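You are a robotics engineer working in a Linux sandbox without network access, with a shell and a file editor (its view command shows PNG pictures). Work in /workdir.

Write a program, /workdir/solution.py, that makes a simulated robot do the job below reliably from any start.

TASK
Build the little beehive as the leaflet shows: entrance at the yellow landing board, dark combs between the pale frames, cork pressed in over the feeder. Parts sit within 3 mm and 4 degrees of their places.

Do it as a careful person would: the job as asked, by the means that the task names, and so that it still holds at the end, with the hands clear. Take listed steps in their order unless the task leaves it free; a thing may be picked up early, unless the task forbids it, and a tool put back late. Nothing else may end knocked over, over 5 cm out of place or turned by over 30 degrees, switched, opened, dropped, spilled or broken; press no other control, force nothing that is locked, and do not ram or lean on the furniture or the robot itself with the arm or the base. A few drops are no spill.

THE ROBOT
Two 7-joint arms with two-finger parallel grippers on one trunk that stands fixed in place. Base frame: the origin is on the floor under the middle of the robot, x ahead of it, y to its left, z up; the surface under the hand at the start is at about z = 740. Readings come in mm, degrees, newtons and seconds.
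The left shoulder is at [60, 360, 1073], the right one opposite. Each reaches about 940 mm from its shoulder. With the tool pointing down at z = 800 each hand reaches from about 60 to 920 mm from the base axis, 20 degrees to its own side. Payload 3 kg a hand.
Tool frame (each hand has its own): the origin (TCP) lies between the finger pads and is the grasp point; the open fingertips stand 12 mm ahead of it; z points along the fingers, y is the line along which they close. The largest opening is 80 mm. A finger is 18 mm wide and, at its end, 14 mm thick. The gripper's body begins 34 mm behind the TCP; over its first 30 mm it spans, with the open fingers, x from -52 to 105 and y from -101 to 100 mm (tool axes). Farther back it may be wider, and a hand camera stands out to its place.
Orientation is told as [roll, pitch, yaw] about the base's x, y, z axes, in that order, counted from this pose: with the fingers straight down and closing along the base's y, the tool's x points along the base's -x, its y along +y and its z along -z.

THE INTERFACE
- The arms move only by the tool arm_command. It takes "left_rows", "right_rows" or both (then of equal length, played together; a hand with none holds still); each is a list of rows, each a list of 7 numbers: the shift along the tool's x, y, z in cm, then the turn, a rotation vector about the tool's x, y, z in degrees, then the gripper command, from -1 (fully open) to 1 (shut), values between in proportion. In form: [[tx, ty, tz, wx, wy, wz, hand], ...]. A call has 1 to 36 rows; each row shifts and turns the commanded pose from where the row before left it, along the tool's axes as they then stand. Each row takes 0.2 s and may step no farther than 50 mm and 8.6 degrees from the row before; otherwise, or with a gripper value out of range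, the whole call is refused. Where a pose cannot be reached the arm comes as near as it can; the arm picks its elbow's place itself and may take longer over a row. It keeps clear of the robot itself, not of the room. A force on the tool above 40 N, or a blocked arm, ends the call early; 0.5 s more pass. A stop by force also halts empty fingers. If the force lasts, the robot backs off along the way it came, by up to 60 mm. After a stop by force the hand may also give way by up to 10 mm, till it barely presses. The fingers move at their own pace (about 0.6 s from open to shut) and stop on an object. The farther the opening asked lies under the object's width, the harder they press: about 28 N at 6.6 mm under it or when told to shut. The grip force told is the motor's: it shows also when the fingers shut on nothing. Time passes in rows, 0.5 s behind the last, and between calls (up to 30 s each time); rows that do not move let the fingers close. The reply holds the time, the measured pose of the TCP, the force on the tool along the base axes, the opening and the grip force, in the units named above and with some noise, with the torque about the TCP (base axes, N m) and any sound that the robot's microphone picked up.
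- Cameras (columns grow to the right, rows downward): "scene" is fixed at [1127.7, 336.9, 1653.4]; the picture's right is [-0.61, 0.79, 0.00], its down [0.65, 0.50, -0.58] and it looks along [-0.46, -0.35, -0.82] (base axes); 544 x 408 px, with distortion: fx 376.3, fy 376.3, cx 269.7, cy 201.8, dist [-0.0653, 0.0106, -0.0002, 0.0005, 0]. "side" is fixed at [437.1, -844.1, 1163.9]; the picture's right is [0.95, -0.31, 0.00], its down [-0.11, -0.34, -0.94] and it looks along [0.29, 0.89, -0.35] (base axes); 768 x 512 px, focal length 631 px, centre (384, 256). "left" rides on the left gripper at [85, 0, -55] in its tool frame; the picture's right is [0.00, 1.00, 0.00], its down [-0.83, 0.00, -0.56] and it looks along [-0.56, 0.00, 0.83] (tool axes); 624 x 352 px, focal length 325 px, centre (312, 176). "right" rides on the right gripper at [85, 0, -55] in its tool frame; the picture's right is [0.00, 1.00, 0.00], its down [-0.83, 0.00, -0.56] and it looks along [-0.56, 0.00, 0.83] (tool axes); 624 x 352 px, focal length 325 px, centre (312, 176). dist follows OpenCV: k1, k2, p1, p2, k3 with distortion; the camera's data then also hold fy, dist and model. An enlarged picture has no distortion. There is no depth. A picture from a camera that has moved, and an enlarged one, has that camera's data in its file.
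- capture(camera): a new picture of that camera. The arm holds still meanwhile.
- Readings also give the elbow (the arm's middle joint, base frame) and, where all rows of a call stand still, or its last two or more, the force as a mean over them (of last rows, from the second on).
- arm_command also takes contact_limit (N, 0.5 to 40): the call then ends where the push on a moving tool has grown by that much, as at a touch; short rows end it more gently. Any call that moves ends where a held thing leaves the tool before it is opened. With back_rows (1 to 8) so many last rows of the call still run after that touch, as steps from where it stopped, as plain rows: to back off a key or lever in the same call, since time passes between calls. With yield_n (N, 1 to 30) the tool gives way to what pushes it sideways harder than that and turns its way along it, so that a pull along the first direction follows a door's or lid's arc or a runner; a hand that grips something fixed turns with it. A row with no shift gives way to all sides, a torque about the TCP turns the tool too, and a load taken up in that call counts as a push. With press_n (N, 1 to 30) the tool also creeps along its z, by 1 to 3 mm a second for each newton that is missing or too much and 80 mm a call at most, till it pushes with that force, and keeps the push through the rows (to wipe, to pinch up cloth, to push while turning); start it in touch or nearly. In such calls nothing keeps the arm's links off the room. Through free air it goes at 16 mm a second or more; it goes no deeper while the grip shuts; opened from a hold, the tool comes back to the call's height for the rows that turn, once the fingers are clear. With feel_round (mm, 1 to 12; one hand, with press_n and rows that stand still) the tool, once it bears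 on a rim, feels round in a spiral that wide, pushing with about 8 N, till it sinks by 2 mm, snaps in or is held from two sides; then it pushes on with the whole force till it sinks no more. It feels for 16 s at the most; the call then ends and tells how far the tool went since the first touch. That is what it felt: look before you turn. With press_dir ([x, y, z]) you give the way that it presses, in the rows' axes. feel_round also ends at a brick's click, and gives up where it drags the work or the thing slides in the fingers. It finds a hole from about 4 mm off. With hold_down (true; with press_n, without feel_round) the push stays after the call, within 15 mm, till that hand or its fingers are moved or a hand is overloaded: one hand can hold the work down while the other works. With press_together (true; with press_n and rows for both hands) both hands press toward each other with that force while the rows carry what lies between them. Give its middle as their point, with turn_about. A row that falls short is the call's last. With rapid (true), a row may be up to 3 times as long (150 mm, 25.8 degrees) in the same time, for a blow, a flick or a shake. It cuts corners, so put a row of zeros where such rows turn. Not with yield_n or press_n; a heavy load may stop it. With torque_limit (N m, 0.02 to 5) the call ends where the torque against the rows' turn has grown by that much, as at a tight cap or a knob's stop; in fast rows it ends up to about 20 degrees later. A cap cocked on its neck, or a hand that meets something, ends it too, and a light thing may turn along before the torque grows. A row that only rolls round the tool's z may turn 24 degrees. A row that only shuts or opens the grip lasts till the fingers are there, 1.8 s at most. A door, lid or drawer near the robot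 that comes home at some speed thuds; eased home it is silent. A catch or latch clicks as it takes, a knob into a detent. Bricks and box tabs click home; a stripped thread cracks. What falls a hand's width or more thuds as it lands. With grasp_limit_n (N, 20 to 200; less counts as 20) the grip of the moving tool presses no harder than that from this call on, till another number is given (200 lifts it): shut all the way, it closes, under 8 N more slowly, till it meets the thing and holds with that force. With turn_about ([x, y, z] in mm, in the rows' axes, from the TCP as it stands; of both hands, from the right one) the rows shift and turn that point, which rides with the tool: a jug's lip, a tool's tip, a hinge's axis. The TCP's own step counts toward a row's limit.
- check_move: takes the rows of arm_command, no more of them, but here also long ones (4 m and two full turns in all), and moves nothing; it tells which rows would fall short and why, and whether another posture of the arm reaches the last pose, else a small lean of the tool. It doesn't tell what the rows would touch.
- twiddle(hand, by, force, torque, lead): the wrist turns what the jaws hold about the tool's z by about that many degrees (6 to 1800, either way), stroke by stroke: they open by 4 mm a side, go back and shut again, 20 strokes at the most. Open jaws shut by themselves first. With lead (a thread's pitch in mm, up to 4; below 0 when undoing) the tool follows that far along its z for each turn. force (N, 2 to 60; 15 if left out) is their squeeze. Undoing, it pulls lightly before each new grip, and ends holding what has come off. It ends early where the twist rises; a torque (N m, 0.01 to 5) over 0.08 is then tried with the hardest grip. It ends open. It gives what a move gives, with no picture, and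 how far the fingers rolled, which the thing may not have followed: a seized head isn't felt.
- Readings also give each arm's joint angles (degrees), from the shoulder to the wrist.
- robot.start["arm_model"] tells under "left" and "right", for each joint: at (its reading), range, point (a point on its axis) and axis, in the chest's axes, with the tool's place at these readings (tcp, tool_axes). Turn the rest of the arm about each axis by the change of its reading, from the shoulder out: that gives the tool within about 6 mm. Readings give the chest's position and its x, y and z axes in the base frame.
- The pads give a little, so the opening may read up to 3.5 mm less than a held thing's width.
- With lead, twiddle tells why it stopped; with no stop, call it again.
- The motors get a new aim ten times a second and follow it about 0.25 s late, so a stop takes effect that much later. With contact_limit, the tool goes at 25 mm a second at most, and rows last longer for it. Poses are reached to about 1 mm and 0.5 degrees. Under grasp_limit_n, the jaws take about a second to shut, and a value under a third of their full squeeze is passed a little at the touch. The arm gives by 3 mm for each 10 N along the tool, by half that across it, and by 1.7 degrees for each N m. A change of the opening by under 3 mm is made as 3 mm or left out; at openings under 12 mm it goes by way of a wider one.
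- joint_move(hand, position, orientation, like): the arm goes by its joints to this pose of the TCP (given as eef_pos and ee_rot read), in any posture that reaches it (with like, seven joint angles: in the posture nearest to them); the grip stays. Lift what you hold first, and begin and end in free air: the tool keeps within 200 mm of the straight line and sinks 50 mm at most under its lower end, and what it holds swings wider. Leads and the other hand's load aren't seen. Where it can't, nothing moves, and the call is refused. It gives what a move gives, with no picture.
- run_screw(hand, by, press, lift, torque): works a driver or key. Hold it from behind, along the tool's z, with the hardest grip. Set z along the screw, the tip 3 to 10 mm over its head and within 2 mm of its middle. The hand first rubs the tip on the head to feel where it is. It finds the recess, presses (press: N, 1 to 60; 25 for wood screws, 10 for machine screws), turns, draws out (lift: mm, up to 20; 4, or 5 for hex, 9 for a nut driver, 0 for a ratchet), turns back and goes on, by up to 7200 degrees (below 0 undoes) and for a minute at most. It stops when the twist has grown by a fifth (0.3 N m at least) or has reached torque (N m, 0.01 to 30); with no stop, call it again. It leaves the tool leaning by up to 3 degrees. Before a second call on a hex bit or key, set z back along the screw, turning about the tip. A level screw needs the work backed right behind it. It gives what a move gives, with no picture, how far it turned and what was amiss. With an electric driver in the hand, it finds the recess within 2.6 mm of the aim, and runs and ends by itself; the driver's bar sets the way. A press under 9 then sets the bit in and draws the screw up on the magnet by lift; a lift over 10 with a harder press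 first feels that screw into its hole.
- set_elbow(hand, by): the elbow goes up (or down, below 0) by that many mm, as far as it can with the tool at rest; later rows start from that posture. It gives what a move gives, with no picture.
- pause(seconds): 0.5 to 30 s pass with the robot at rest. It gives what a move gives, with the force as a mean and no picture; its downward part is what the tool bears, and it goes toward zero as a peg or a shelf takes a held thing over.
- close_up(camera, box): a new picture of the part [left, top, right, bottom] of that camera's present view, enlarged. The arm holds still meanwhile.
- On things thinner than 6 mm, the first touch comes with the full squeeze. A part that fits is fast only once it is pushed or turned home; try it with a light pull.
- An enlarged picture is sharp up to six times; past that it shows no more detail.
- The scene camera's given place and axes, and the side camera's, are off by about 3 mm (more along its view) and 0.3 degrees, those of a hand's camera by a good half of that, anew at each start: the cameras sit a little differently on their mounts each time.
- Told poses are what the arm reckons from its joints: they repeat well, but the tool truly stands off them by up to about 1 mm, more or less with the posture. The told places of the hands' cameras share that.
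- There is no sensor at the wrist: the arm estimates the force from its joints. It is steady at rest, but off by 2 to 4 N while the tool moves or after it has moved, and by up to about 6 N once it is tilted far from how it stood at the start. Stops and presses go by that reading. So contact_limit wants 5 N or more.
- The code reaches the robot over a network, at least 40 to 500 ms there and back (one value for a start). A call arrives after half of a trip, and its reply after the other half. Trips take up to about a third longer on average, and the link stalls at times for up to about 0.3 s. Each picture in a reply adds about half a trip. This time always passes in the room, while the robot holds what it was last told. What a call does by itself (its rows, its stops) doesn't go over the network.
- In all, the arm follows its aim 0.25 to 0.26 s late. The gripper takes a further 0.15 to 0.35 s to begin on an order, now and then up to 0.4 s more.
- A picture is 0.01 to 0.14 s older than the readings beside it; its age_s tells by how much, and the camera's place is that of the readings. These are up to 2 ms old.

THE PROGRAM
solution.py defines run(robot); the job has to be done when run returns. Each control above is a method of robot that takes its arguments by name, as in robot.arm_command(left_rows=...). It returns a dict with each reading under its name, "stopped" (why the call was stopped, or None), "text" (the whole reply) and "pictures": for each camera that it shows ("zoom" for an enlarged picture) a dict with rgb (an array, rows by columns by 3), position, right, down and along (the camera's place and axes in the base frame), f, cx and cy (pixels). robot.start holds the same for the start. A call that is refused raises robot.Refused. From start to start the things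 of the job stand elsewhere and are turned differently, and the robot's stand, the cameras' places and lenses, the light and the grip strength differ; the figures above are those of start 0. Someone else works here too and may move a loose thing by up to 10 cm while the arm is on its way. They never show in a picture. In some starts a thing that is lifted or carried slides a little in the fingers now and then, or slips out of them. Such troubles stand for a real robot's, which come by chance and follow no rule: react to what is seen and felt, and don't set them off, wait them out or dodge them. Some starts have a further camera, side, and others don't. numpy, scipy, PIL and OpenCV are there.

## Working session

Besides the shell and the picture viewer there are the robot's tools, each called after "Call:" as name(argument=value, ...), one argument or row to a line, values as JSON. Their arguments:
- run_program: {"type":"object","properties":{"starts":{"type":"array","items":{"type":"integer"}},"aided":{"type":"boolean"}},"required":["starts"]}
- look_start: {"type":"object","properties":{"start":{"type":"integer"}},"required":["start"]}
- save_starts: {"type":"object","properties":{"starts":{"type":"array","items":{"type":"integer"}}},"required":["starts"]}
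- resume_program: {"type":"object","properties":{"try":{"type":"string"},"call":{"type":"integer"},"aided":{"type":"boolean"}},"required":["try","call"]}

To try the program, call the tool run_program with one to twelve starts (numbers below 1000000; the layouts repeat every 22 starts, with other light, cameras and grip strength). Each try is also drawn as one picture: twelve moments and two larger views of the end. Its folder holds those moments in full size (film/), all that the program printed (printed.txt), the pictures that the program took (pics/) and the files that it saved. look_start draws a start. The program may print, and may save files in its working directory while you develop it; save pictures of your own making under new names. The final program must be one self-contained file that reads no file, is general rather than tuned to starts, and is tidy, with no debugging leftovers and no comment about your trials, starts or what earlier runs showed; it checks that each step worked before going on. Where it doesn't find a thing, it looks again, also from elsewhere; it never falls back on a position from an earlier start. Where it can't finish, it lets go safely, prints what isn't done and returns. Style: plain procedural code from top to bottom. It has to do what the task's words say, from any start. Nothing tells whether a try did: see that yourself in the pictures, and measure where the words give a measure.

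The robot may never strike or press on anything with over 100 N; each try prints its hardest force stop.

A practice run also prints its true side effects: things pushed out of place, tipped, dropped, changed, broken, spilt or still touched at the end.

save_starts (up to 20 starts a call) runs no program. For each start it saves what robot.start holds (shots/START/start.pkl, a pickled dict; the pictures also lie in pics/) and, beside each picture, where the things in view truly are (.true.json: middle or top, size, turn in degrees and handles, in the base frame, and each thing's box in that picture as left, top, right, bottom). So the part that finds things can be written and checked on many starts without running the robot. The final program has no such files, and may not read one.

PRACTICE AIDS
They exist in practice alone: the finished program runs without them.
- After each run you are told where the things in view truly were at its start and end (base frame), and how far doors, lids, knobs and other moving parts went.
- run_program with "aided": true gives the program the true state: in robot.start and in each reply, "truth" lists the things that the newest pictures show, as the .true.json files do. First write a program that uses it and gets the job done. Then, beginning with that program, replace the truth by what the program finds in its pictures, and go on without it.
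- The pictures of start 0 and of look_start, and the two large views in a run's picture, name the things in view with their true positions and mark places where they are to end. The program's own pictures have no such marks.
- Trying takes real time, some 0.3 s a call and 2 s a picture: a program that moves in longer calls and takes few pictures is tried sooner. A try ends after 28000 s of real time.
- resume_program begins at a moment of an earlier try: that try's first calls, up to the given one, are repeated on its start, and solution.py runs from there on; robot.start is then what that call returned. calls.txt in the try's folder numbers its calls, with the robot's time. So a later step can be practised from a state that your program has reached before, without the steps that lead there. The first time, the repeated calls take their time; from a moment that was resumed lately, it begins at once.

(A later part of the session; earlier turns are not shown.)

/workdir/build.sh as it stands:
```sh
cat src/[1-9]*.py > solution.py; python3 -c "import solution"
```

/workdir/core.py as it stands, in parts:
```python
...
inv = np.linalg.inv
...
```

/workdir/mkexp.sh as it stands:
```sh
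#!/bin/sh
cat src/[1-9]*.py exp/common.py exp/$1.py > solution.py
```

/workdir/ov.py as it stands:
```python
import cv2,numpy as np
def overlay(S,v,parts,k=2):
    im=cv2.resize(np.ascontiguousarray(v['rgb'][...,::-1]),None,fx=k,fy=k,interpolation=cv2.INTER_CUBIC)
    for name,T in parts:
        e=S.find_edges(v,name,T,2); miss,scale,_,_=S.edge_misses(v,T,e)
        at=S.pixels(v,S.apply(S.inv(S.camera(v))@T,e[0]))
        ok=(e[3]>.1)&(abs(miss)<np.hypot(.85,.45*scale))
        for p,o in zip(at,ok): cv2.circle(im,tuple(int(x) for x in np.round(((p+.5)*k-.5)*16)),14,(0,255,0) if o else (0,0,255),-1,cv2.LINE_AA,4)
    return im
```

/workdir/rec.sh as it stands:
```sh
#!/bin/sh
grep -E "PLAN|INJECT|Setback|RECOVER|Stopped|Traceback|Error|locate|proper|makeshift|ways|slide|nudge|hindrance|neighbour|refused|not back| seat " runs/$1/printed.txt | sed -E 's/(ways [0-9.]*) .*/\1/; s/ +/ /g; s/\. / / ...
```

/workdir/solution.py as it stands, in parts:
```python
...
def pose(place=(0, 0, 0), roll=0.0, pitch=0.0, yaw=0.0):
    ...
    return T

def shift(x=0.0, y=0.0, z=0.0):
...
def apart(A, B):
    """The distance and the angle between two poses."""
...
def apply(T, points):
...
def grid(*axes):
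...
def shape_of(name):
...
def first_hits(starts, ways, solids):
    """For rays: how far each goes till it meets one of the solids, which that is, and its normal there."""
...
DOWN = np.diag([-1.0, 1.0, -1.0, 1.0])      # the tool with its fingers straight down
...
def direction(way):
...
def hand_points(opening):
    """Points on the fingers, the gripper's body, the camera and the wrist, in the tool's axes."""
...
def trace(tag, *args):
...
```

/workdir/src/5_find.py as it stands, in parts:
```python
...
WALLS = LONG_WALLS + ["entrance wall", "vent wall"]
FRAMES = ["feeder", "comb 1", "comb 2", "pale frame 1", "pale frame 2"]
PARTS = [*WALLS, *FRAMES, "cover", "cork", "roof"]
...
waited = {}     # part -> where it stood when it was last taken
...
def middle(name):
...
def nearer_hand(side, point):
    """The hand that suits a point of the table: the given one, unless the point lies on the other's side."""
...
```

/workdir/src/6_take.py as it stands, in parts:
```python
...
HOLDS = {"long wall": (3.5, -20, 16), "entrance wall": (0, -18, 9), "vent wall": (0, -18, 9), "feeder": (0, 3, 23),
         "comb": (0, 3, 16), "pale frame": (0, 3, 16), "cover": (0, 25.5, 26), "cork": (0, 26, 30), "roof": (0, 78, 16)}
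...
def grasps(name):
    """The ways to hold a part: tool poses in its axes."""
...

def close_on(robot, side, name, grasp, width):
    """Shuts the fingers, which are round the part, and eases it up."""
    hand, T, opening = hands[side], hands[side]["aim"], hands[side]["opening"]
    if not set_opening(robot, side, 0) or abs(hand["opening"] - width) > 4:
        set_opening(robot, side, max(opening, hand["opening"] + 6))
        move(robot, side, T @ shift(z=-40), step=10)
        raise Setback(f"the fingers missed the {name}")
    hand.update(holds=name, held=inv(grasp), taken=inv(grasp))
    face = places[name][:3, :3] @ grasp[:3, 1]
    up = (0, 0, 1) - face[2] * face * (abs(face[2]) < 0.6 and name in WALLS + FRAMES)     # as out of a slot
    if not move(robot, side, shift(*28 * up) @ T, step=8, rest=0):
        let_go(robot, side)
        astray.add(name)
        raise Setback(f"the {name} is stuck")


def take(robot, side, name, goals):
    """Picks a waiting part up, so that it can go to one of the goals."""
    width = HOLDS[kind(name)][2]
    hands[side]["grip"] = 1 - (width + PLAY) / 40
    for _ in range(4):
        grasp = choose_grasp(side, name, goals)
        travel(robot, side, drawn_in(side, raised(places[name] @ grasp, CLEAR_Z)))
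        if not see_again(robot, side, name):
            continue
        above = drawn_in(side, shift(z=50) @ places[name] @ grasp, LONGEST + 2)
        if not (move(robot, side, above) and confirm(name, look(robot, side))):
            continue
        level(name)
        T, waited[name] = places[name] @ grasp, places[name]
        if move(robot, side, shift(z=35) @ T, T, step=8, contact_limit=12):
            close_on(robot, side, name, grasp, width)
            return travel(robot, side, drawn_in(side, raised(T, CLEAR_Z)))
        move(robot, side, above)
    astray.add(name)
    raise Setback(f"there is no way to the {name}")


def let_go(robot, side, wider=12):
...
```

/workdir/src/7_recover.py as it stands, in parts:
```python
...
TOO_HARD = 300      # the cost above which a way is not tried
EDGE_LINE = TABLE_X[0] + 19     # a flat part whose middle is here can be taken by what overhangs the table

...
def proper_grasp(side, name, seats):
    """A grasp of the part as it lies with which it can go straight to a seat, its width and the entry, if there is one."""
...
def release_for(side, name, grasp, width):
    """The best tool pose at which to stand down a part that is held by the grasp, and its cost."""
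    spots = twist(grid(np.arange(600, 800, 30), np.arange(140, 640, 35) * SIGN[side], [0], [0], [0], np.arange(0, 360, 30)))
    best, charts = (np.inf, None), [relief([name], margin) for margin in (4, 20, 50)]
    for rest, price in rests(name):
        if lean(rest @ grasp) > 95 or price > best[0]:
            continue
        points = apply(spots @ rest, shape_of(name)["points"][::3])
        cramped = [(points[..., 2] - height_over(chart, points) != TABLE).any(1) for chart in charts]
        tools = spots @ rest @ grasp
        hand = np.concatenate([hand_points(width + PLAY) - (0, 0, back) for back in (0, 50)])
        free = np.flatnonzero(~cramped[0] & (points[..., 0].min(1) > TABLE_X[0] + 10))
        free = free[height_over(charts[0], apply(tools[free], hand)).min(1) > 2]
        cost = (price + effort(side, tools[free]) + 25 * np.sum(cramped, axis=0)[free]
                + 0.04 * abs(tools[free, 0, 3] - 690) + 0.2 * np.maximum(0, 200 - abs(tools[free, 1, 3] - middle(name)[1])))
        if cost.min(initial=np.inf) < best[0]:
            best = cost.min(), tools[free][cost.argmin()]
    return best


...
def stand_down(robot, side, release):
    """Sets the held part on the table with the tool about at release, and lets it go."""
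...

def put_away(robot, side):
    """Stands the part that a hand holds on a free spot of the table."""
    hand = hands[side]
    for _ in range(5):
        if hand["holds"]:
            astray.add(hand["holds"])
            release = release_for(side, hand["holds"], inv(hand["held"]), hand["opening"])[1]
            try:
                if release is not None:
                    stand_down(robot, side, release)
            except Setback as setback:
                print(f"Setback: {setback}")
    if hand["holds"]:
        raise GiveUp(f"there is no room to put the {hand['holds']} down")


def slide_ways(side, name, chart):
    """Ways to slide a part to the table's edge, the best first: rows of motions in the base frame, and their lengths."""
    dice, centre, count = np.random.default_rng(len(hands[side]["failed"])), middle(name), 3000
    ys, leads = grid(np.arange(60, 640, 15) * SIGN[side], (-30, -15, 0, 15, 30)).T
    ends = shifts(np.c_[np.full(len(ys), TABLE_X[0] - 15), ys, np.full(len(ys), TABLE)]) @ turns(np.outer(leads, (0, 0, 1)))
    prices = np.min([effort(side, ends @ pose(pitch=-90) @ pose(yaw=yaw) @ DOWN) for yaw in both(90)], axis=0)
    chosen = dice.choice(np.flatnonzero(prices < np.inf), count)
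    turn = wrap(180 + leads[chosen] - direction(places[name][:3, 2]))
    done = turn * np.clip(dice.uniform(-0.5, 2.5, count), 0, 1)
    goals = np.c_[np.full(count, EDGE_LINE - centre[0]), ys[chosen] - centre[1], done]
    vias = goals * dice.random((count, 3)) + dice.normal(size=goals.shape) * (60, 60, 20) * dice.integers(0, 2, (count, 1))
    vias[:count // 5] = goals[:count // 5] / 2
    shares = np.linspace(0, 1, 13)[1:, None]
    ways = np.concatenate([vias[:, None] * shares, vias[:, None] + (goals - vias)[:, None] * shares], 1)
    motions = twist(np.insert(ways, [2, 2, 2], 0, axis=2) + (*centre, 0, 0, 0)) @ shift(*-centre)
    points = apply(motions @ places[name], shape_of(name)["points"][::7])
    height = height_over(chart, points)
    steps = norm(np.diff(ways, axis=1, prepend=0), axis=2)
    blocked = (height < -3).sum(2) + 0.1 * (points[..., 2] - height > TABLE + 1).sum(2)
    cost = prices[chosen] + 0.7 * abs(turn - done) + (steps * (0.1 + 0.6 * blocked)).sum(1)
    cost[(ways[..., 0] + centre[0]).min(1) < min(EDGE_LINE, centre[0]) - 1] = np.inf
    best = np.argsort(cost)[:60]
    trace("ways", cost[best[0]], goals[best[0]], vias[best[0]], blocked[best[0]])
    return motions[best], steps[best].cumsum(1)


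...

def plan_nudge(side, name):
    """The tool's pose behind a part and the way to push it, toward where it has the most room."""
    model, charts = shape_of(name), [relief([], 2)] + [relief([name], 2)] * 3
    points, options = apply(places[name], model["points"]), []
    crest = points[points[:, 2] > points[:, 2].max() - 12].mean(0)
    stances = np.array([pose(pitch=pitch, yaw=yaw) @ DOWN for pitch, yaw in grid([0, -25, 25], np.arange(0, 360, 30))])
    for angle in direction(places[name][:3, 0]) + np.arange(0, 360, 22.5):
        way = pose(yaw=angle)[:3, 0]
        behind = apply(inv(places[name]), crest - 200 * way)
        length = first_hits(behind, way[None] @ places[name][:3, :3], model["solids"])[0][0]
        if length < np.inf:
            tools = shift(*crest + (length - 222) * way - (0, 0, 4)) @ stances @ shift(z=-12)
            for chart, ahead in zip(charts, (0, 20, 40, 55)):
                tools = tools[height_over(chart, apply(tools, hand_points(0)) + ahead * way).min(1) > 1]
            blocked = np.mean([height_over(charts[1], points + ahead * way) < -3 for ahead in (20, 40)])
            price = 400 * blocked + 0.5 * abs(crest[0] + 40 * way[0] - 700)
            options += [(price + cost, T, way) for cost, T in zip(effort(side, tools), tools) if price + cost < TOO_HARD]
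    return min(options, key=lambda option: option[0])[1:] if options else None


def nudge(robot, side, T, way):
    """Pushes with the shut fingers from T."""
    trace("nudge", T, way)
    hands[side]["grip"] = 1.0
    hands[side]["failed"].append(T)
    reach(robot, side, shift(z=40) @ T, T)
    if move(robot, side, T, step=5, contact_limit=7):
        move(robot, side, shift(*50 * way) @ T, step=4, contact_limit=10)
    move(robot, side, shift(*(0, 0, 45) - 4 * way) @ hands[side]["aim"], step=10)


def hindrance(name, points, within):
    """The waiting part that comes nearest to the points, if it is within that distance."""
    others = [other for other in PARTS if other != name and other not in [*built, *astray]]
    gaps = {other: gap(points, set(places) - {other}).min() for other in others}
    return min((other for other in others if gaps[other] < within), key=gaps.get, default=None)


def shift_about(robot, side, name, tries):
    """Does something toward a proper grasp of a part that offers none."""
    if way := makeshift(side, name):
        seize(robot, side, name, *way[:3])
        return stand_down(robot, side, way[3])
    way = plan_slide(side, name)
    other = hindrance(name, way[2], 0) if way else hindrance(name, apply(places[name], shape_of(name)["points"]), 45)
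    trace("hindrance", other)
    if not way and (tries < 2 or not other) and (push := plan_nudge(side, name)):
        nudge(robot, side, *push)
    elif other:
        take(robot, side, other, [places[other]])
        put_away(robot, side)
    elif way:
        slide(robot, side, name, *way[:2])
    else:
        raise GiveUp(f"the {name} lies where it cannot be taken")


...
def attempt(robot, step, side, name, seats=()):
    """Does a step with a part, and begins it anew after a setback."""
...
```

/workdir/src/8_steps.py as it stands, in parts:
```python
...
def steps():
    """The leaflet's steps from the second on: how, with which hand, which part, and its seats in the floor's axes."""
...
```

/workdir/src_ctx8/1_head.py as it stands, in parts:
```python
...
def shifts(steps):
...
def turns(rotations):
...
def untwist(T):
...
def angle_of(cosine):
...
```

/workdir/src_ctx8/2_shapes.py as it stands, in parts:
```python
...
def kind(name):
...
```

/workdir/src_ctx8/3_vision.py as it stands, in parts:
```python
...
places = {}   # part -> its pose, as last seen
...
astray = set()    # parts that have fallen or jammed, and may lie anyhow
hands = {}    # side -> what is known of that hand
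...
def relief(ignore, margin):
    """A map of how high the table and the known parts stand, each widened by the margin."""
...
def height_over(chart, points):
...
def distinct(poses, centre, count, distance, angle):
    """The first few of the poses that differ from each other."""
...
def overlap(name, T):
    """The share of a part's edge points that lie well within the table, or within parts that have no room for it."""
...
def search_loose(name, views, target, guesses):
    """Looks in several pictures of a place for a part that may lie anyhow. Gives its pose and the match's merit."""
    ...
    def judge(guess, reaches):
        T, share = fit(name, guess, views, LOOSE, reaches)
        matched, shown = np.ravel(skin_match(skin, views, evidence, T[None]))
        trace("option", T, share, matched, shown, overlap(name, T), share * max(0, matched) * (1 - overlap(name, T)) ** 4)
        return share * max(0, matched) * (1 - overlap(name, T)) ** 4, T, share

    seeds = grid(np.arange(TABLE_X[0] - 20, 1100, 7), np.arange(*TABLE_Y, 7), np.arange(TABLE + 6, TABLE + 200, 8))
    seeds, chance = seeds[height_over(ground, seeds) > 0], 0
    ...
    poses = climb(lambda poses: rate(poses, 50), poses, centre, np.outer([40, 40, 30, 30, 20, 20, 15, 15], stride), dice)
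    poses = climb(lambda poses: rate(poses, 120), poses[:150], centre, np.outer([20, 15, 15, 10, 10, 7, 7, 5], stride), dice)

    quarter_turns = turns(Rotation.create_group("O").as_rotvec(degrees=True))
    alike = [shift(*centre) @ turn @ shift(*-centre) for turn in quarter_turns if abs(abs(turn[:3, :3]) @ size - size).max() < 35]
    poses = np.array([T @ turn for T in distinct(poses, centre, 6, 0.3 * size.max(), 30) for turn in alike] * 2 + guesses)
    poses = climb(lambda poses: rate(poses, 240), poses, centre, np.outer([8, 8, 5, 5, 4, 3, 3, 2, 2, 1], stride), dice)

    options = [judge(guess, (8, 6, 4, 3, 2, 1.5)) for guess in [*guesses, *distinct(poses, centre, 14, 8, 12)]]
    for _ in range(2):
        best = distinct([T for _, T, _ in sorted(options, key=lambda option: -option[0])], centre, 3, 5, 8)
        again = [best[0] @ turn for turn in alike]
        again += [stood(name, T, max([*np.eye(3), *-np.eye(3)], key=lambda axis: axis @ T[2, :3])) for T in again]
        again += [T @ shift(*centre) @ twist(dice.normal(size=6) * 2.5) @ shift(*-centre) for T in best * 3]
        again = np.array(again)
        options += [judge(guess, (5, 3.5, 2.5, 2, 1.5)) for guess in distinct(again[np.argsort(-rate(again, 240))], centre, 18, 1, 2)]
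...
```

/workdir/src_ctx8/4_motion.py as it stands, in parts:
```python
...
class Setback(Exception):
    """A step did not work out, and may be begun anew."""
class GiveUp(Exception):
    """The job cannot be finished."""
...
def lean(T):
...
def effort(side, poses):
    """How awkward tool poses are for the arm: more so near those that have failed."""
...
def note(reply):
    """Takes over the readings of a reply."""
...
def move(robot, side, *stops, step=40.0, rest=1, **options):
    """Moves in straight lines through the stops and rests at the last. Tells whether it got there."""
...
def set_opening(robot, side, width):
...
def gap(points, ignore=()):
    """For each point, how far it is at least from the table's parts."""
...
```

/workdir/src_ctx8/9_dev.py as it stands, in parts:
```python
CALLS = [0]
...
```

View /workdir/v/a.png

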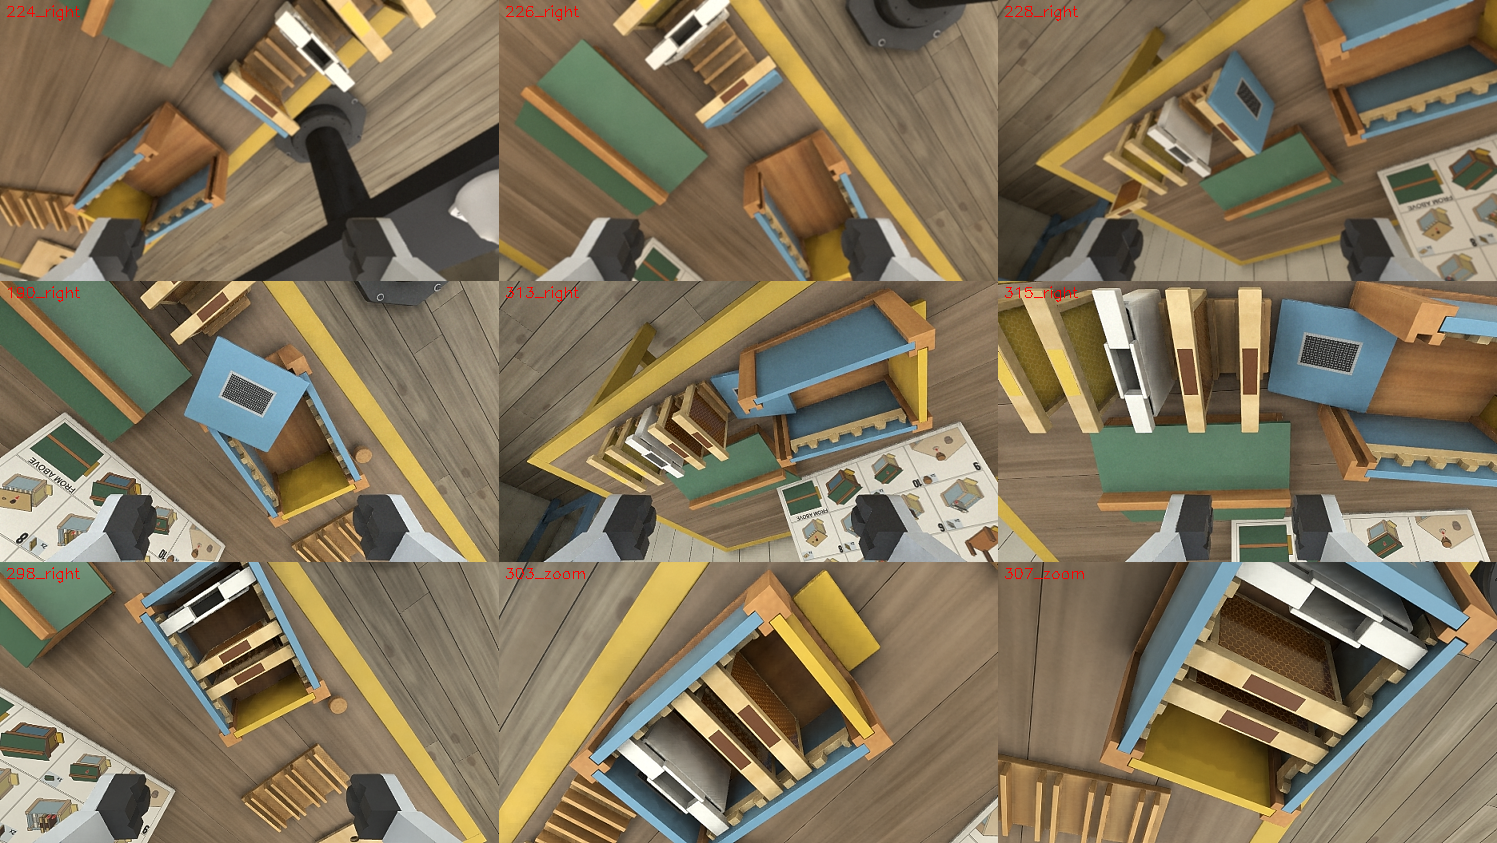

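```bash
cd /workdir && cat views.py | head -40; cat > tsnap.py <<'E'
"""tsnap.py RUN call [search] : plans (or searches) again from the state at a locate"""
import sys,time,pickle,copy,numpy as np,cv2,solution as S,views
from ov import overlay
class Stop(Exception): pass
def stop(*a,**k): raise Stop()
def load(run,call):
    sn=pickle.load(open(f'runs/{run}/snaps.pkl','rb'))
    name,T,merit,snap=sn[('locate',call)]
    seats=[x[2] for (tag,c),x in sn.items() if tag=='recover' and c<=call][-1]
    for k in ('places','built','waited','hands'): getattr(S,k).clear(); getattr(S,k).update(copy.deepcopy(snap[k]))
    S.astray.clear(); S.astray.update(snap['astray']); S.places[name]=T
    return name,seats,T
def views_at(run,call):
    H=copy.deepcopy(S.hands); V=views.load(run,S); vs=[V[k]() for k in sorted(V) if k<=call][-3:]
    for v in vs: v['offset']=H[v['side']]['mount']
    S.hands.update(H); return vs
if __name__=='__main__':
    run,call=sys.argv[1],int(sys.argv[2]); name,seats,T=load(run,call); t0=time.time()
    if 'search' in sys.argv:
        vs=views_at(run,call); O=[]
        S.trace=lambda tag,*a: O.append(a) if tag=='option' else None
        U,m=S.search_loose(name,vs,S.middle(name)[:2],[S.waited.get(name,T),*(S.places['floor']@s for s in seats[:2])])
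        for o in O[:3]+sorted(O,key=lambda o:-o[-1])[:3]: print(S.untwist(o[0])[:3].round(),round(S.angle_of(o[0][2,2])),np.round(o[1:],3))
        cv2.imwrite('v/a.png',np.hstack([overlay(S,v,[(name,U)],0.8) for v in vs]))
    else:
        S.reach=S.take=stop; side=S.nearer_hand('left' if name in S.WALLS+['cover','cork'] else 'right',S.middle(name))
        if S.proper_grasp(side,name,seats) is None:
            try: S.shift_about(None,side,name,0)
            except Stop: pass
            except S.GiveUp as e: print(e)
    print(round(time.time()-t0,1),'s')
E
sh build.sh; export OMP_NUM_THREADS=1 OPENBLAS_NUM_THREADS=1; python3 tsnap.py 033_start1022 260 search; python3 tsnap.py 033_start1022 266 search
```

```text
"""views_of(run): all hand views of a run with the final calibrations (by replay of solution_main)."""
import sys,pickle,glob,cv2,numpy as np,re
def load(run,S):
    start,log=pickle.load(open(f'runs/{run}/replies.pkl','rb'))
    pics=[f for f in sorted(glob.glob(f'runs/{run}/pics/*.png'),key=lambda f:int(f.split('/')[-1].split('_')[0])) if not f.split('/')[-1].startswith('000')]
    mounts={}
    for l in open(f'runs/{run}/printed.txt'):
        m=re.match(r'#\d+ calibrate (\w+) \w+ \[[^]]*\] \[([^]]*)\]',l)
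        if m: mounts[m[1]]=np.array(m[2].split(),float)
    out={};p=0; S.hands.clear()
    for s in('left','right'): S.hands[s]={'mount':mounts.get(s,np.zeros(6)),'holds':None,'gain':np.ones(3)}
    state=dict(start)
    for k,(n,r) in enumerate(log):
        state={**state,**r}
        for cam,pic in r['pictures'].items():
            f=pics[p];p+=1
            def make(r=state,pic=pic,f=f,cam=cam):
                S.note(r); pic['rgb']=cv2.imread(f)[...,::-1]
                side=cam if cam!='zoom' else min(S.hands,key=lambda s:np.linalg.norm(S.hands[s]['tool'][:3,3]-pic['position']))
                v=S.view_of(pic,side); v['rgb']=pic['rgb']; return v
            out[k+1]=make
    return out
[ 619. -207.  839.] 1 [ 0.392 -0.042  0.093  0.     0.   ]
[672.  -1. 857.] 0 [0.824 0.028 0.174 0.    0.023]
[672.  -1. 857.] 0 [0.824 0.023 0.17  0.    0.019]
[672.  -1. 856.] 13 [0.69  0.037 0.168 0.    0.025]
[672.  -1. 857.] 13 [0.654 0.037 0.168 0.002 0.024]
[672.  -1. 857.] 13 [0.679 0.036 0.168 0.002 0.024]
18.2 s
[ 621. -204.  842.] 8 [ 0.443 -0.029  0.055  0.     0.   ]
[672.  -1. 857.] 0 [0.944 0.025 0.14  0.    0.024]
[672.  -1. 857.] 0 [0.944 0.028 0.142 0.    0.026]
[672.  -1. 857.] 0 [0.954 0.028 0.142 0.    0.026]
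[672.  -1. 857.] 0 [0.954 0.028 0.142 0.    0.026]
[672.  -1. 857.] 0 [0.944 0.028 0.142 0.    0.026]
17.8 s
```

```bash
cd /workdir && python3 - <<'E'
p='src/3_vision.py'; s=open(p).read()
s=s.replace('''        trace("option", T, share, matched, shown, overlap(name, T), share * max(0, matched) * (1 - overlap(name, T)) ** 4)
        return share * max(0, matched) * (1 - overlap(name, T)) ** 4, T, share

''','''        trace("option", T, share, matched, shown, overlap(name, T), share ** 2 * max(0, matched) * (1 - overlap(name, T)) ** 4)
        return share ** 2 * max(0, matched) * (1 - overlap(name, T)) ** 4, T, share

    options = [judge(guess, (8, 6, 4, 3, 2, 1.5)) for guess in guesses]
    score, T, share = max(options, key=lambda option: option[0])
    if share > 0.8 and score > 0.012 and overlap(name, T) == 0 and min(apart(T, guess)[0] for guess in guesses) < 5:
        return T, share

''')
s=s.replace('''    options = [judge(guess, (8, 6, 4, 3, 2, 1.5)) for guess in [*guesses, *distinct(poses, centre, 14, 8, 12)]]
''','''    options += [judge(guess, (8, 6, 4, 3, 2, 1.5)) for guess in distinct(poses, centre, 14, 8, 12)]
''')
open(p,'w').write(s)
E
sh build.sh; export OMP_NUM_THREADS=1 OPENBLAS_NUM_THREADS=1; python3 tloose.py v3 | grep -E "WRONG|truth| of " | cut -c1-200
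cat > /tmp/dbg.py <<'E'
import sys; sys.path.insert(0,'/workdir')
from tsnap import *
from solution import *
name,seats,T=load('033_start1020',200); side='right'
model, charts = shape_of(name), [relief([], 2)] + [relief([name], 2)] * 3
points, options = apply(places[name], model["points"]), []
crest = points[points[:, 2] > points[:, 2].max() - 12].mean(0); print(crest)
stances = np.array([pose(pitch=pitch, yaw=yaw) @ DOWN for pitch, yaw in grid([0, -25, 25], np.arange(0, 360, 30))])
for angle in direction(places[name][:3, 0]) + np.arange(0, 360, 22.5):
    way = pose(yaw=angle)[:3, 0]
    behind = apply(inv(places[name]), crest - 200 * way)
    length = first_hits(behind, way[None] @ places[name][:3, :3], model["solids"])[0][0]
    n=[]
    if length < np.inf:
        tools = shift(*crest + (length - 222) * way - (0, 0, 4)) @ stances @ shift(z=-12)
        for chart, ahead in zip(charts, (0, 20, 40, 55)):
            tools = tools[height_over(chart, apply(tools, hand_points(0)) + ahead * way).min(1) > 1]; n.append(len(tools))
    print(round(angle),length,n,np.mean([height_over(charts[1], points + ahead * way) < -3 for ahead in (20, 40)]).round(2))
E
python3 /tmp/dbg.py
```

```text
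13 roof merit 0.70 d 398.0 tilt 107/153 yaw -144/-98.0 7s WRONG
13    truth [0.849 0.033 0.117 0.   ] |e464 0.70 0.006 0.01 0.00 |e464 0.75 0.005 0.01 0.00 |e460 0.76 0.004 0.02 0.00
15 pale frame 1 merit 0.54 d 20.9 tilt 44/27 yaw -7/-5.0 10s WRONG
15    truth [0.714 0.027 0.116 0.   ] |e30 0.54 0.064 0.19 0.00 |e30 0.53 0.064 0.19 0.00 |e29 0.55 0.066 0.19 0.03
18 pale frame 1 merit 0.76 d 4.3 tilt 5/0 yaw 167/-13.0 11s WRONG
18    truth [0.704 0.058 0.146 0.   ] |e8 0.76 0.063 0.13 0.00 |e8 0.74 0.061 0.13 0.00 |e8 0.74 0.061 0.13 0.00
18 of 21
[ 628.99903526 -224.86058786  839.95651315]
178 141.49955967500273 [29, 0, 0, 0] 0.03
201 187.96607029443567 [0, 0, 0, 0] 0.33
223 193.47497719265954 [0, 0, 0, 0] 0.56
246 195.00205169184986 [0, 0, 0, 0] 0.55
268 195.37993875783624 [0, 0, 0, 0] 0.58
291 194.99650872936655 [0, 0, 0, 0] 0.56
313 193.45749287805694 [0, 0, 0, 0] 0.56
336 187.88807410357893 [0, 0, 0, 0] 0.32
358 141.4995596750024 [27, 0, 0, 0] 0.03
381 192.8091186042981 [0, 0, 0, 0] 0.0
403 196.17094881111385 [0, 0, 0, 0] 0.0
426 197.08877621356618 [0, 0, 0, 0] 0.0
448 197.32291430492302 [0, 0, 0, 0] 0.0
471 197.1157845682764 [0, 0, 0, 0] 0.0
493 196.2561507942401 [0, 0, 0, 0] 0.0
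516 193.18942732499823 [0, 0, 0, 0] 0.0
```

```bash
cd /workdir && python3 - <<'E'
p='src/7_recover.py'; s=open(p).read()
a=s.index('def plan_nudge('); b=s.index('def nudge(')
s=s[:a]+'''def plan_nudge(side, name):
    """The tool's pose behind a part and the way to push it, toward where it has the most room."""
    dice, count, chart = np.random.default_rng(len(hands[side]["failed"])), 6000, relief([name], 2)
    points = apply(places[name], shape_of(name)["points"])
    ways = turns(grid([0], [0], direction(places[name][:3, 0]) + np.arange(0, 360, 22.5)))[:, :3, 0]
    prices = np.array([400 * np.mean([height_over(chart, points + ahead * way) < -3 for ahead in (20, 40)])
                       + 100 * np.mean(height_over(relief([name], 60), points + 40 * way) < -3)
                       + 0.5 * abs(middle(name)[0] + 40 * way[0] - 700) for way in ways])
    chosen = dice.integers(len(ways), size=count)
    ways, tips = ways[chosen], dice.choice(points, count) + dice.uniform((-6, -6, -9), (6, 6, -5), (count, 3))
    tools = (shifts(tips - 25 * ways) @ turns(dice.uniform(-1, 1, (count, 3)) * (35, 35, 0))
             @ turns(dice.uniform(0, 360, (count, 1)) * (0, 0, 1)) @ DOWN @ shift(z=-12))
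    prices = prices[chosen] + abs(np.cross(tips - middle(name), ways)[:, 2]) + 0.5 * lean(tools)
    for ground, ahead in ((relief([], 2), 0), (chart, 20), (chart, 40), (chart, 55)):
        prices[height_over(ground, apply(tools, hand_points(0)) + ahead * ways[:, None]).min(1) < 1] = np.inf
    best = np.argsort(prices)[:100]
    prices = prices[best] + effort(side, tools[best])
    trace("nudges", prices.min())
    return (tools[best[prices.argmin()]], ways[best[prices.argmin()]]) if prices.min() < TOO_HARD else None


'''+s[b:]
s=s.replace("shift(*50 * way) @ T, step=4","shift(*55 * way) @ T, step=4")
a=s.index('def put_away'); b=s.index('def slide_ways')
s=s[:a]+'''def put_away(robot, side):
    """Stands the part that a hand holds on a free spot of the table, or else where it came from."""
    hand = hands[side]
    for tries in range(6):
        if hand["holds"]:
            astray.add(hand["holds"])
            release = release_for(side, hand["holds"], inv(hand["held"]), hand["opening"])[1]
            try:
                stand_down(robot, side, hand["taken at"] if release is None or tries > 3 else release)
            except Setback as setback:
                print(f"Setback: {setback}")
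    if hand["holds"]:
        raise GiveUp(f"there is no way to put the {hand['holds']} down")


'''+s[b:]
a=s.index('def hindrance'); b=s.index('def shift_about')
s=s[:a]+'''def hindrance(side, name, points, within):
    """The waiting part that comes nearest to the points, if it is within that distance and there is room for it elsewhere."""
    gaps = {other: gap(points, set(places) - {other}).min() for other in PARTS if other not in [name, *built, *astray]}
    for other in sorted(gaps, key=gaps.get):
        if gaps[other] < within and release_for(side, other, grasps(other)[0], HOLDS[kind(other)][2])[0] < TOO_HARD:
            return other
    return None


'''+s[b:]
s=s.replace('''    other = hindrance(name, way[2], 0) if way else hindrance(name, apply(places[name], shape_of(name)["points"]), 45)''',
'''    other = hindrance(side, name, *((way[2], 0) if way else (apply(places[name], shape_of(name)["points"]), 45)))''')
s=s.replace("np.arange(600, 800, 30), np.arange(140, 640, 35)","np.arange(580, 820, 25), np.arange(140, 670, 30)")
open(p,'w').write(s)

p='src/6_take.py'; s=open(p).read()
a=s.index('def close_on'); b=s.index('def take(')
s=s[:a]+'''def close_on(robot, side, name, grasp, width):
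    """Shuts the fingers, which are round the part, and eases it up. A part that lies askew comes straight as it rises."""
    hand, T, opening = hands[side], hands[side]["aim"], hands[side]["opening"]
    face = places[name][:3, :3] @ grasp[:3, 1]
    up = (0, 0, 1) - face[2] * face * (abs(face[2]) < 0.6 and name in WALLS + FRAMES)     # as out of a slot
    if not set_opening(robot, side, 0) or not width - 4 < hand["opening"] < opening - 3:
        set_opening(robot, side, opening + 2)
        move(robot, side, T @ shift(z=-40), step=10)
        raise Setback(f"the fingers missed the {name}")
    hand.update({"holds": name, "held": inv(grasp), "taken": inv(grasp), "taken at": T})
    rose = move(robot, side, shift(*28 * up) @ T, step=8, rest=0)
    if rose and hand["opening"] > width + 3:
        rose = move(robot, side, shift(*28 * up + (0, 0, 50)) @ T, step=8, rest=2)
    if not rose or hand["opening"] > width + 4:
        move(robot, side, T, step=6, contact_limit=6)
        let_go(robot, side)
        astray.add(name)
        raise Setback(f"the {name} did not come up straight")


'''+s[b:]
open(p,'w').write(s)
E
cat > again.sh <<'E'
#!/bin/sh
# again.sh RUN CALL [all] : goes on from the snapshot at that call
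cat > exp/again.py <<F
def _run(robot):
    import pickle
    sn = pickle.load(open("/workdir/runs/$1/snaps.pkl", "rb"))
    snap = [x for (tag, c), x in sn.items() if c == $2][-1][-1]
    for k in ("places", "built", "waited", "hands", "astray"):
        globals()[k].update(snap[k])
    note(robot.start)
    CALLS[0] = $2
    try:
        for step in steps():
            if step[2] not in built:
                attempt(robot, *step)
                if not "$3":
                    break
        print("DONE")
    except GiveUp as e:
        print("Stopped:", e)
F
sh mkexp.sh again
E
sh build.sh; export OMP_NUM_THREADS=1 OPENBLAS_NUM_THREADS=1; python3 tsnap.py 033_start1020 168;  python3 tplan.py 11 15 17 18 5 8 | sed -E 's/\| proper[^|]*//; s/\| ways ([0-9.]*)[^|]*/ways \1 /'; sh again.sh 033_start1021 149; sed -n 148,151p runs/033_start1021/calls.txt | cut -c1-100
```

```text
#0 proper inf [  0.   0. -18. 180.   0. 180.] [0. 0. 0. 0. 0. 0.] 16.00 0.00
#0 makeshift 300
#0 hindrance comb 1
#0 nudges 175.27
#0 nudge [ 717.4 -213.1  844.6  168.3  -15.4  -89. ] [-1.    0.03  0.  ]
4.4 s
== 11 feeder right [ 709. -332. 785.] 63 | makeshift 300 ways 1268.92 | hindrance pale frame 1 3.7 s
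== 15 pale frame 1 right [ 637. -339. 793.] 27 | makeshift 300 | hindrance feeder | nudges inf 4.1 s
== 17 entrance wall left [735. 192. 761.] 82 | makeshift 300 ways 315.39 | hindrance cork 3.1 s
== 18 pale frame 1 right [ 661. -154. 785.] 0 | makeshift 300 | hindrance roof | nudges 127.83 | nudge [ 583. -145.2 823.8 160. 0.8 179.1] [ 0.98 -0.22 -0. ] 4.1 s
== 5 comb 2 left [650. 63. 768.] 89 | makeshift 300 ways 522.25 | hindrance None | slide 30 [ 655.8 48.8 789.9 -180. -20. 67.5] [625.3 37.6 789.9 180. -20. 58.6] 3.2 s
== 8 comb 1 right [655. -70. 768.] 90 | makeshift 300 ways 930.55 | hindrance None | nudges inf the comb 1 lies where it cannot be taken 4.6 s
148 387.2 s arm_command
149 388.6 s arm_command
150 389.9 s arm_command
151 395.4 s arm_command
```

Call:
resume_program(
  try="033_start1021",
  call=149,
  aided=true,
)

```text
start 1021: the program ran to its end; ended at 500 s after 42 calls; force stops 0; side effects: none; picture: runs/034_start1021/film.png
truly, at the start (base frame, mm): hive floor middle [857.0, -12.0, 802.0], turned -88.0 degrees; long wall middle [768.0, 295.0, 802.0], turned 90.0 degrees; long wall middle [820.0, 294.0, 802.0], turned 90.0 degrees; entrance wall middle [668.0, 296.0, 802.0], turned -90.0 degrees; vent wall middle [720.0, 295.0, 802.0], turned -90.0 degrees; foundation frame middle [622.0, -418.0, 794.0], turned -4.0 degrees; comb frame middle [631.0, -268.0, 794.0], turned -4.0 degrees; comb frame middle [635.0, -218.0, 794.0], turned -4.0 degrees; foundation frame middle [625.0, -368.0, 794.0], turned -4.0 degrees; frame feeder middle [628.0, -318.0, 794.0], turned -4.0 degrees; inner cover middle [645.0, -41.0, 757.0], turned -85.0 degrees; hive roof middle [821.0, -302.0, 780.0], turned -92.0 degrees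; cork middle [603.0, 128.0, 752.0], turned -111.0 degrees; slotted stand middle [628.0, -318.0, 754.0], turned -4.0 degrees; slotted stand middle [746.0, 295.0, 754.0], turned -90.0 degrees
truly, at the end (base frame, mm): hive floor middle [683.0, 0.0, 802.0], turned -99.0 degrees; long wall middle [618.0, -9.0, 812.0], turned -99.0 degrees; long wall middle [742.0, -29.0, 812.0], turned 81.0 degrees; entrance wall middle [696.0, 75.0, 812.0], turned -9.0 degrees; vent wall middle [665.0, -113.0, 812.0], turned -9.0 degrees; foundation frame middle [622.0, -418.0, 794.0], turned -4.0 degrees; comb frame middle [631.0, -268.0, 794.0], turned -4.0 degrees; comb frame middle [635.0, -218.0, 794.0], turned -4.0 degrees; foundation frame middle [625.0, -368.0, 794.0], turned -4.0 degrees; frame feeder middle [628.0, -318.0, 794.0], turned -4.0 degrees; inner cover middle [759.0, 560.0, 757.0], turned -90.0 degrees; hive roof middle [821.0, -302.0, 780.0], turned -92.0 degrees; cork middle [603.0, 128.0, 752.0], turned -111.0 degrees; slotted stand middle [628.0, -318.0, 754.0], turned -4.0 degrees; leaflet middle [1055.0, -62.0, 873.0], turned -90.0 degrees
.98 each [1.   0.96 0.91 0.93] [679.8 -18.8 740.   -0.   -0.  -99.3]
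#191 seat vent wall 0.54
DONE
```

```bash
cd /workdir && cat > lg.sh <<'E'
#!/bin/sh
# lg.sh RUN from to
grep -v " option " runs/$1/printed.txt | sed -E 's/ +/ /g; s/\. / /g; s/ t[0-9.]+ / /; s/\[ /[/g; s/ \]/]/g' | awk -v f=$2 -v t=$3 '{s=$1; if (substr(s,1,1)=="#") n=substr(s,2)+0; if (n>=f && n<=t && NF>0) print}' | cut -c1-${4:-175}
E
sh lg.sh 034_start1021 159 176; sh again.sh 033_start1020 152; sh lg.sh 033_start1019 533 566
```

```text
#159 hive right [679.5 -18.6 739.9 -0 -0 -99.3] 0.51
#159 neighbour comb 2 [634.9 -218.3 839 -0 0 176.5] 0.88 False
#159 locate vent wall [622.8 -137.2 869.7 -90.1 0 113.3] 0.90 
#159 proper 216.78 [0 0 -12 180 0 -0.] [0 0 0 36 0 0.] 26.80 90.00
 #160 r n1 [547.7 -33.1 1090.1 -0 -10.9 -34.9] err [-0 -0.3 -0.1 -0 0.1 -0.1] F [-0.2 -0.9 1.6] w 35.7 
 #161 r n0 [589.4 -151.9 1089.8 54.1 -0 -66.9] err [-0.3 -0.1 0.2 -0 -0.1 0.1] F [0.8 1 1.2] w 35.7 
#161 joints [123.5 40.6 -101.8 136.5 109.6 27.1 10.1] [123.68 40.26 -101.9 136.44 109.52 26.87 9.75]
#162 reach every row is in reach
 #163 r n5 [589.1 -152 1009.8 54.1 -0 -66.9] err [-0.3 -0.3 -0.1 -0 -0.1 0.1] F [0.5 2.5 3.3] w 35.7 
 #164 r n10 [589 -151.7 905.1 54 0 -66.9] err [0 -0 -0.2 0.1 -0.1 0.1] F [0 1.6 1.8] w 35.7 
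 #165 r n8 [610.2 -142.8 888.6 54 0 -66.9] err [-0.2 0.1 0.1 0.1 -0.1 0.1] F [-0.1 2.5 1.3] w 35.7 
 #166 r n12 [634 -132.8 870.1 54 0 -66.9] err [-0.5 0.4 -0.2 0.1 -0.1 0.1] F [-1.5 -1.1 0.8] w 35.7 
 #167 r n1 [634.3 -132.6 874.3 55.8 -0.2 -66.9] err [-0.4 4 -2.3 -1.7 -0.3 -0] F [-0.9 0.6 11.8] w 19.8 
 #168 r n4 [635.3 -131.7 900.8 55.3 -0.1 -66.8] err [0 3.5 -0.4 -1.2 -0.1 -0] F [1.4 2.5 7.3] w 12.9 
 #169 r n9 [633.9 -132.4 948.6 54 0 -66.8] err [-0.1 0.8 -0.4 0.1 -0.1 0.1] F [1.3 0.7 1] w 8.4 
 #170 r n7 [634.3 -132.1 1020 54 0 -66.9] err [0 0.4 0.5 0.1 -0.1 0.1] F [-0.1 1.6 0.8] w 8.4 
 #171 r n5 [633.4 -132.2 1090.3 54 0 -66.8] err [0.3 0.1 -0.4 0.1 -0.1 0.1] F [0.3 -0.5 -0.4] w 8.4 
 #172 r n0 [620.3 -200 1089.7 -0.1 0.3 45] err [-0.2 -0.2 0.3 0.1 0.3 -0] F [-1 0 0.7] w 8.4 
#172 joints [15.8 5.3 0.2 109 -0.3 65.9 -28.9] [13.04 5.15 3 109.23 -0.29 65.63 -28.86]
 #173 l n18 [513.9 269.2 1145.7 0.1 -35.1 -59.9] err [0.3 0.4 0 -0.2 -0.1 -0.1] F [3 1.5 0.2] w 79.8 
 #174 r n13 [664 -113.3 998 0.1 0 -9.1] err [0.1 -0 -0.1 -0.1 -0 -0.2] F [-2 -0.5 -0.2] w 8.4 
#176 hive left [679.4 -18.3 739.9 0 -0 -99.3] 0.90
#176 measure vent wall [0.08 0 -6.17 -0.02 0.84 -0.01] 0.82 each [0.65 0.89 0.88 0.9] [679.6 -18.6 740 0 -0 -99.3]
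#533 hive right [684.9 6.8 739.8 0 -0 -96.6] 0.81
#533 locate comb 2 [500.2 -103.2 747.6 -89.9 -0.2 111] 0.88 
#533 proper 129.41 [30 0 3 180 0 -0.] [0 0 0 0 0 0.] 16.00 0.00
 #534 r n1 [484.6 4.8 1089.8 -0 -10.9 -34.9] err [0.2 -0.2 0.2 -0 0.1 -0.1] F [-2 0.9 -0.3] w 32.3 
#535 refused
 #536 r n36 [638.1 -117 1094.4 74.2 80.4 -114.1] err [-0.9 0.4 -0.1 -0.1 0.2 0.1] F [-0.7 2.3 -0.4] w 32.3 
 #537 r n15 [626.7 -101 1062.2 91.1 16.2 -74.9] err [-5.4 12.2 5.1 -2 -6 15.9] F [1.4 2.7 0.6] w 32.3 
#537 joints [27 3.7 0.3 135.7 -164 51.6 -84.2] [33.75 4.02 -7.5 136.65 -173.09 50.71 -93.66]
Setback: the right arm did not get into its posture
 #538 r n3 [626.7 -100.9 1062.3 91.1 16.3 -74.9] err [0.1 0.1 0 0 -0 0.1] F [1.4 2.7 0.7] w 32.3 
 #539 r n2 [626.7 -100.9 1062.3 91.1 16.3 -74.9] err [0.1 0.1 0 0 -0 0.1] F [1.6 2.6 0.7] w 79.9 
 #540 r n0 [619.7 -199.5 1090.7 -0.1 -0.2 44.9] err [-0.1 0.6 -0.7 0.1 -0.2 0.1] F [-1.3 0.8 0.9] w 79.9 
#540 joints [16.4 5 -0.4 109.3 0 65.4 -28.9] [13.04 5.17 3 109.21 -0.29 65.62 -28.86]
 #541 r n17 [663.8 -163.4 1084.3 0 -2.9 130] err [0.2 0 -0.1 -0 0.1 0] F [-1.6 0.1 1.1] w 79.9 
 #543 r n18 [585.5 -104.5 1099.7 -0 11 49.9] err [0.1 0.1 -0.5 -0 -0 0.1] F [-1.1 -1.1 1.5] w 79.9 
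 #545 r n20 [484.9 -7.3 1067.4 0 -10.8 -34.9] err [-0.2 -0.5 0.1 -0 0.2 -0.1] F [0.4 -0.8 0.9] w 79.9 
#546 hive right [685 7.1 739.9 -0 0 -96.6] 0.80
#546 locate comb 2 [500.3 -103.2 747.7 -90 -0.3 111] 0.90 
#546 proper 196.11 [0 0 3 180 0 180.] [0 0 0 10 0 -22.] 23.25 60.42
 #547 r n1 [484.5 -7.1 1090.2 0.2 -10.8 -34.9] err [0.2 -0.4 -0.2 -0.2 0.1 -0.1] F [-1.3 0.3 0.8] w 38.9 
 #548 r n0 [619.7 -129.2 1049.9 -100 21.7 110.7] err [0 0.1 -0.4 -0.1 0.2 -0] F [2.2 3.2 -1.2] w 38.9 
#548 joints [-66.9 75.7 84.4 138.5 160.7 51.2 5.1] [-67.12 77.06 84.48 138.29 160.36 50.33 3.94]
#549 reach every row is in reach
 #550 r n9 [443.5 -129.7 889.7 -100.1 21.7 110.7] err [0.4 0.4 -0.5 -0 0.2 -0] F [0.8 3.5 -0.8] w 38.9 
 #551 r n12 [443.5 -129 739 -100.1 21.7 110.7] err [0.3 -1 0 -0 0.2 -0] F [0.6 3.2 -1.9] w 38.9 
 #552 r n8 [468.8 -116.8 742.9 -100.1 21.7 110.7] err [-0.4 -0.5 0.3 -0 0.2 -0] F [0.4 2.4 -1.8] w 38.9 
 #553 r n12 [497.4 -103.8 748.4 -100.1 21.6 110.8] err [-0.5 -1.2 0.5 0 0.2 0.1] F [0.2 3.3 -1.9] w 38.9 
 #554 r n1 [497 -103.7 749.6 -100.5 21.4 110.8] err [-0.3 -2.4 0.4 0.4 0.2 0.3] F [-1.6 2.7 0.8] w 15.8 
 #555 r n4 [497.3 -103.9 775.7 -100 21.7 110.8] err [-0.7 -0.5 0.2 -0.1 0.1 0] F [0.2 2.6 -2.1] w 15.5 
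 #556 r n21 [620.1 -104.4 1050 -100 21.6 110.8] err [-0.3 -0.1 0.2 -0.1 0.2 0.1] F [-0.1 3.4 -5] w 15.5 
 #557 r n2 [620 -104.3 1050 -100 21.6 110.8] err [-0.4 -0.1 0.2 -0.1 0.2 0.1] F [-0.2 3.3 -4.8] w 15.5 
#558 refused
 #559 r n36 [542.4 -53.2 1039.9 63.7 33 2.8] err [-0.5 0.3 0 -0.1 0.2 0.2] F [1.6 2.1 1] w 15.5 
 #560 r n24 [620.3 -199.3 1091 -0.1 -0.1 44.8] err [-0.7 0.3 -1 0.1 -0.1 0.2] F [-1 0.7 -1] w 15.5 
#560 joints [-35.7 8.5 54.2 109.1 -7.7 66 -23.4] [13.04 5.17 3 109.21 -0.29 65.62 -28.86]
 #561 l n19 [584.2 282.2 1189.4 0 -27 -69.8] err [0.1 -0.6 0.1 -0.1 0 -0.2] F [-1.2 0.8 -1.9] w 79.9 
 #562 r n13 [689.2 39.8 996.6 0.1 0 -6.5] err [-0.3 1 -0.7 -0.1 -0 -0.1] F [-2 0.1 -0.4] w 15.5 
#564 hive left [683.1 8.1 739.7 -0 -0 -96.6] 0.89
#564 measure comb 2 [0.14 0.03 0.13 -0.01 9.61 -0.09] 0.64 each [0.7 0.62 0.89 0.88] [684.5 7 739.8 -0 -0 -96.6]
 #565 r n8 [688.6 39.4 971.3 0 -9.5 -6.6] err [-1 0.6 -0.5 0 0.1 0.1] F [-1.8 0.5 -0.2] w 15.5 
```

Call:
resume_program(
  try="033_start1020",
  call=152,
  aided=true,
)

```text
start 1020: the program ran to its end; ended at 838 s after 170 calls; force stops 0; side effects: none; picture: runs/035_start1020/film.png
truly, at the start (base frame, mm): hive floor middle [852.0, -2.0, 802.0], turned -107.0 degrees; long wall middle [810.0, 332.0, 802.0], turned 119.0 degrees; long wall middle [856.0, 358.0, 802.0], turned 119.0 degrees; entrance wall middle [723.0, 283.0, 802.0], turned -61.0 degrees; vent wall middle [768.0, 309.0, 802.0], turned -61.0 degrees; foundation frame middle [621.0, -425.0, 794.0], turned -2.0 degrees; comb frame middle [626.0, -275.0, 794.0], turned -2.0 degrees; comb frame middle [627.0, -225.0, 794.0], turned -2.0 degrees; foundation frame middle [623.0, -375.0, 794.0], turned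 -2.0 degrees; frame feeder middle [624.0, -325.0, 794.0], turned -2.0 degrees; inner cover middle [637.0, 26.0, 757.0], turned -91.0 degrees; hive roof middle [844.0, -294.0, 780.0], turned -88.0 degrees; cork middle [591.0, 227.0, 752.0], turned -106.0 degrees; slotted stand middle [624.0, -325.0, 754.0], turned -2.0 degrees; slotted stand middle [791.0, 321.0, 754.0], turned -61.0 degrees
truly, at the end (base frame, mm): hive floor middle [669.0, 31.0, 802.0], turned -100.0 degrees; long wall middle [603.0, 24.0, 812.0], turned -100.0 degrees; long wall middle [727.0, 2.0, 812.0], turned 80.0 degrees; entrance wall middle [682.0, 107.0, 812.0], turned -10.0 degrees; vent wall middle [648.0, -82.0, 812.0], turned -10.0 degrees; foundation frame middle [621.0, -427.0, 794.0], turned -2.0 degrees; comb frame middle [681.0, -559.0, 785.0], turned 90.0 degrees; comb frame middle [627.0, -226.0, 794.0], turned -2.0 degrees; foundation frame middle [623.0, -377.0, 794.0], turned -2.0 degrees; frame feeder middle [624.0, -327.0, 794.0], turned -2.0 degrees; inner cover middle [701.0, 579.0, 757.0], turned -90.0 degrees; hive roof middle [844.0, -294.0, 780.0], turned -88.0 degrees; cork middle [591.0, 227.0, 752.0], turned -106.0 degrees; slotted stand middle [624.0, -327.0, 754.0], turned -2.0 degrees
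ch [0.65 0.99 0.84 0.93] [ 664.6   12.4  739.8    0.    -0.  -100.2]
#322 seat vent wall 0.99
DONE
```

```bash
cd /workdir && sh rec.sh 035_start1020 | grep -v neighbour | cut -c1-150
sed -i 's/EDGE_LINE = TABLE_X\[0\] + 19/EDGE_LINE = TABLE_X[0] + 23/' src/7_recover.py; sh mkexp.sh drops
```

```text
#152 RECOVER vent wall
#162 locate vent wall [ 630.4 -191.3 741.2 -160.9 -0.1 -1.7] 0.67 
#168 locate vent wall [ 629.7 -191.2 741.4 161 -0.1 178.3] 0.79 
#168 proper inf [ 0 0 -18 180 0 180.] [0 0 0 0 0 0.] 16.00 0.00
#168 makeshift 300
#168 hindrance comb 1
#168 nudges inf
#194 locate vent wall [ 629.5 -191 741.3 -161.1 0 -1.7] 0.80 
#194 proper inf [ 0 0 -18 180 0 180.] [0 0 0 0 0 0.] 16.00 0.00
#194 makeshift 300
#194 hindrance None
#194 nudges 173.29
#194 nudge [ 717 -213.6 845.8 168.3 -15.4 -89 ] [-1 0.03 0 ]
#209 locate vent wall [ 612.9 -111 744.7 -107.1 -0.6 -1.4] 0.67 
#215 locate vent wall [ 613.3 -110.7 743.9 -106.3 -0.3 -1.6] 0.83 
#215 proper inf [ 0 0 -18 180 0 180.] [0 0 0 0 0 0.] 16.00 0.00
#215 makeshift 300
#215 ways 100.89
#215 hindrance None
#215 slide 30 [ 611 -184.5 785.8 180 -20 -90 ] [ 555.8 -187.7 785.8 180 -20 -77 ]
#230 locate vent wall [580.2 -98.3 745.6 -89.1 -0.3 7.2] 0.71 
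#236 locate vent wall [580.4 -97.7 744.1 -90.6 -0.2 7.1] 0.90 
#236 proper inf [ 0 0 -18 180 0 180.] [0 0 0 0 0 0.] 16.00 0.00
#236 makeshift 300
#236 ways 138.60
#236 hindrance None
#236 slide 30 [ 569.7 -125.2 763.3 -180 20 -112.5] [ 543.6 -125.4 763.3 -180 20 -112.5]
#251 locate vent wall [556.1 -99.1 744.7 -89.9 -0.4 7.2] 0.72 
#257 locate vent wall [556.5 -98.4 743.8 -90.5 -0.4 7 ] 0.86 
#257 proper inf [ 0 0 -18 180 0 180.] [0 0 0 0 0 0.] 16.00 0.00
#257 makeshift 99.22 [-47.4 0 -9.8 180 37.5 180 ] [0 0 0 0 0 0.] 16.00 0.00 [ 713.9 -673.7 835.2 180 37.5 -150 ]
#269 refused
#287 locate vent wall [ 754.3 -649.5 844.5 0 -0.5 29.6] 0.76 
#293 locate vent wall [ 754.5 -649.6 844.8 0.4 -0.3 30 ] 0.86 
#293 proper 2.38 [ 0 0 -18 180 0 180.] [0 0 0 0 0 0.] 16.00 0.00
```

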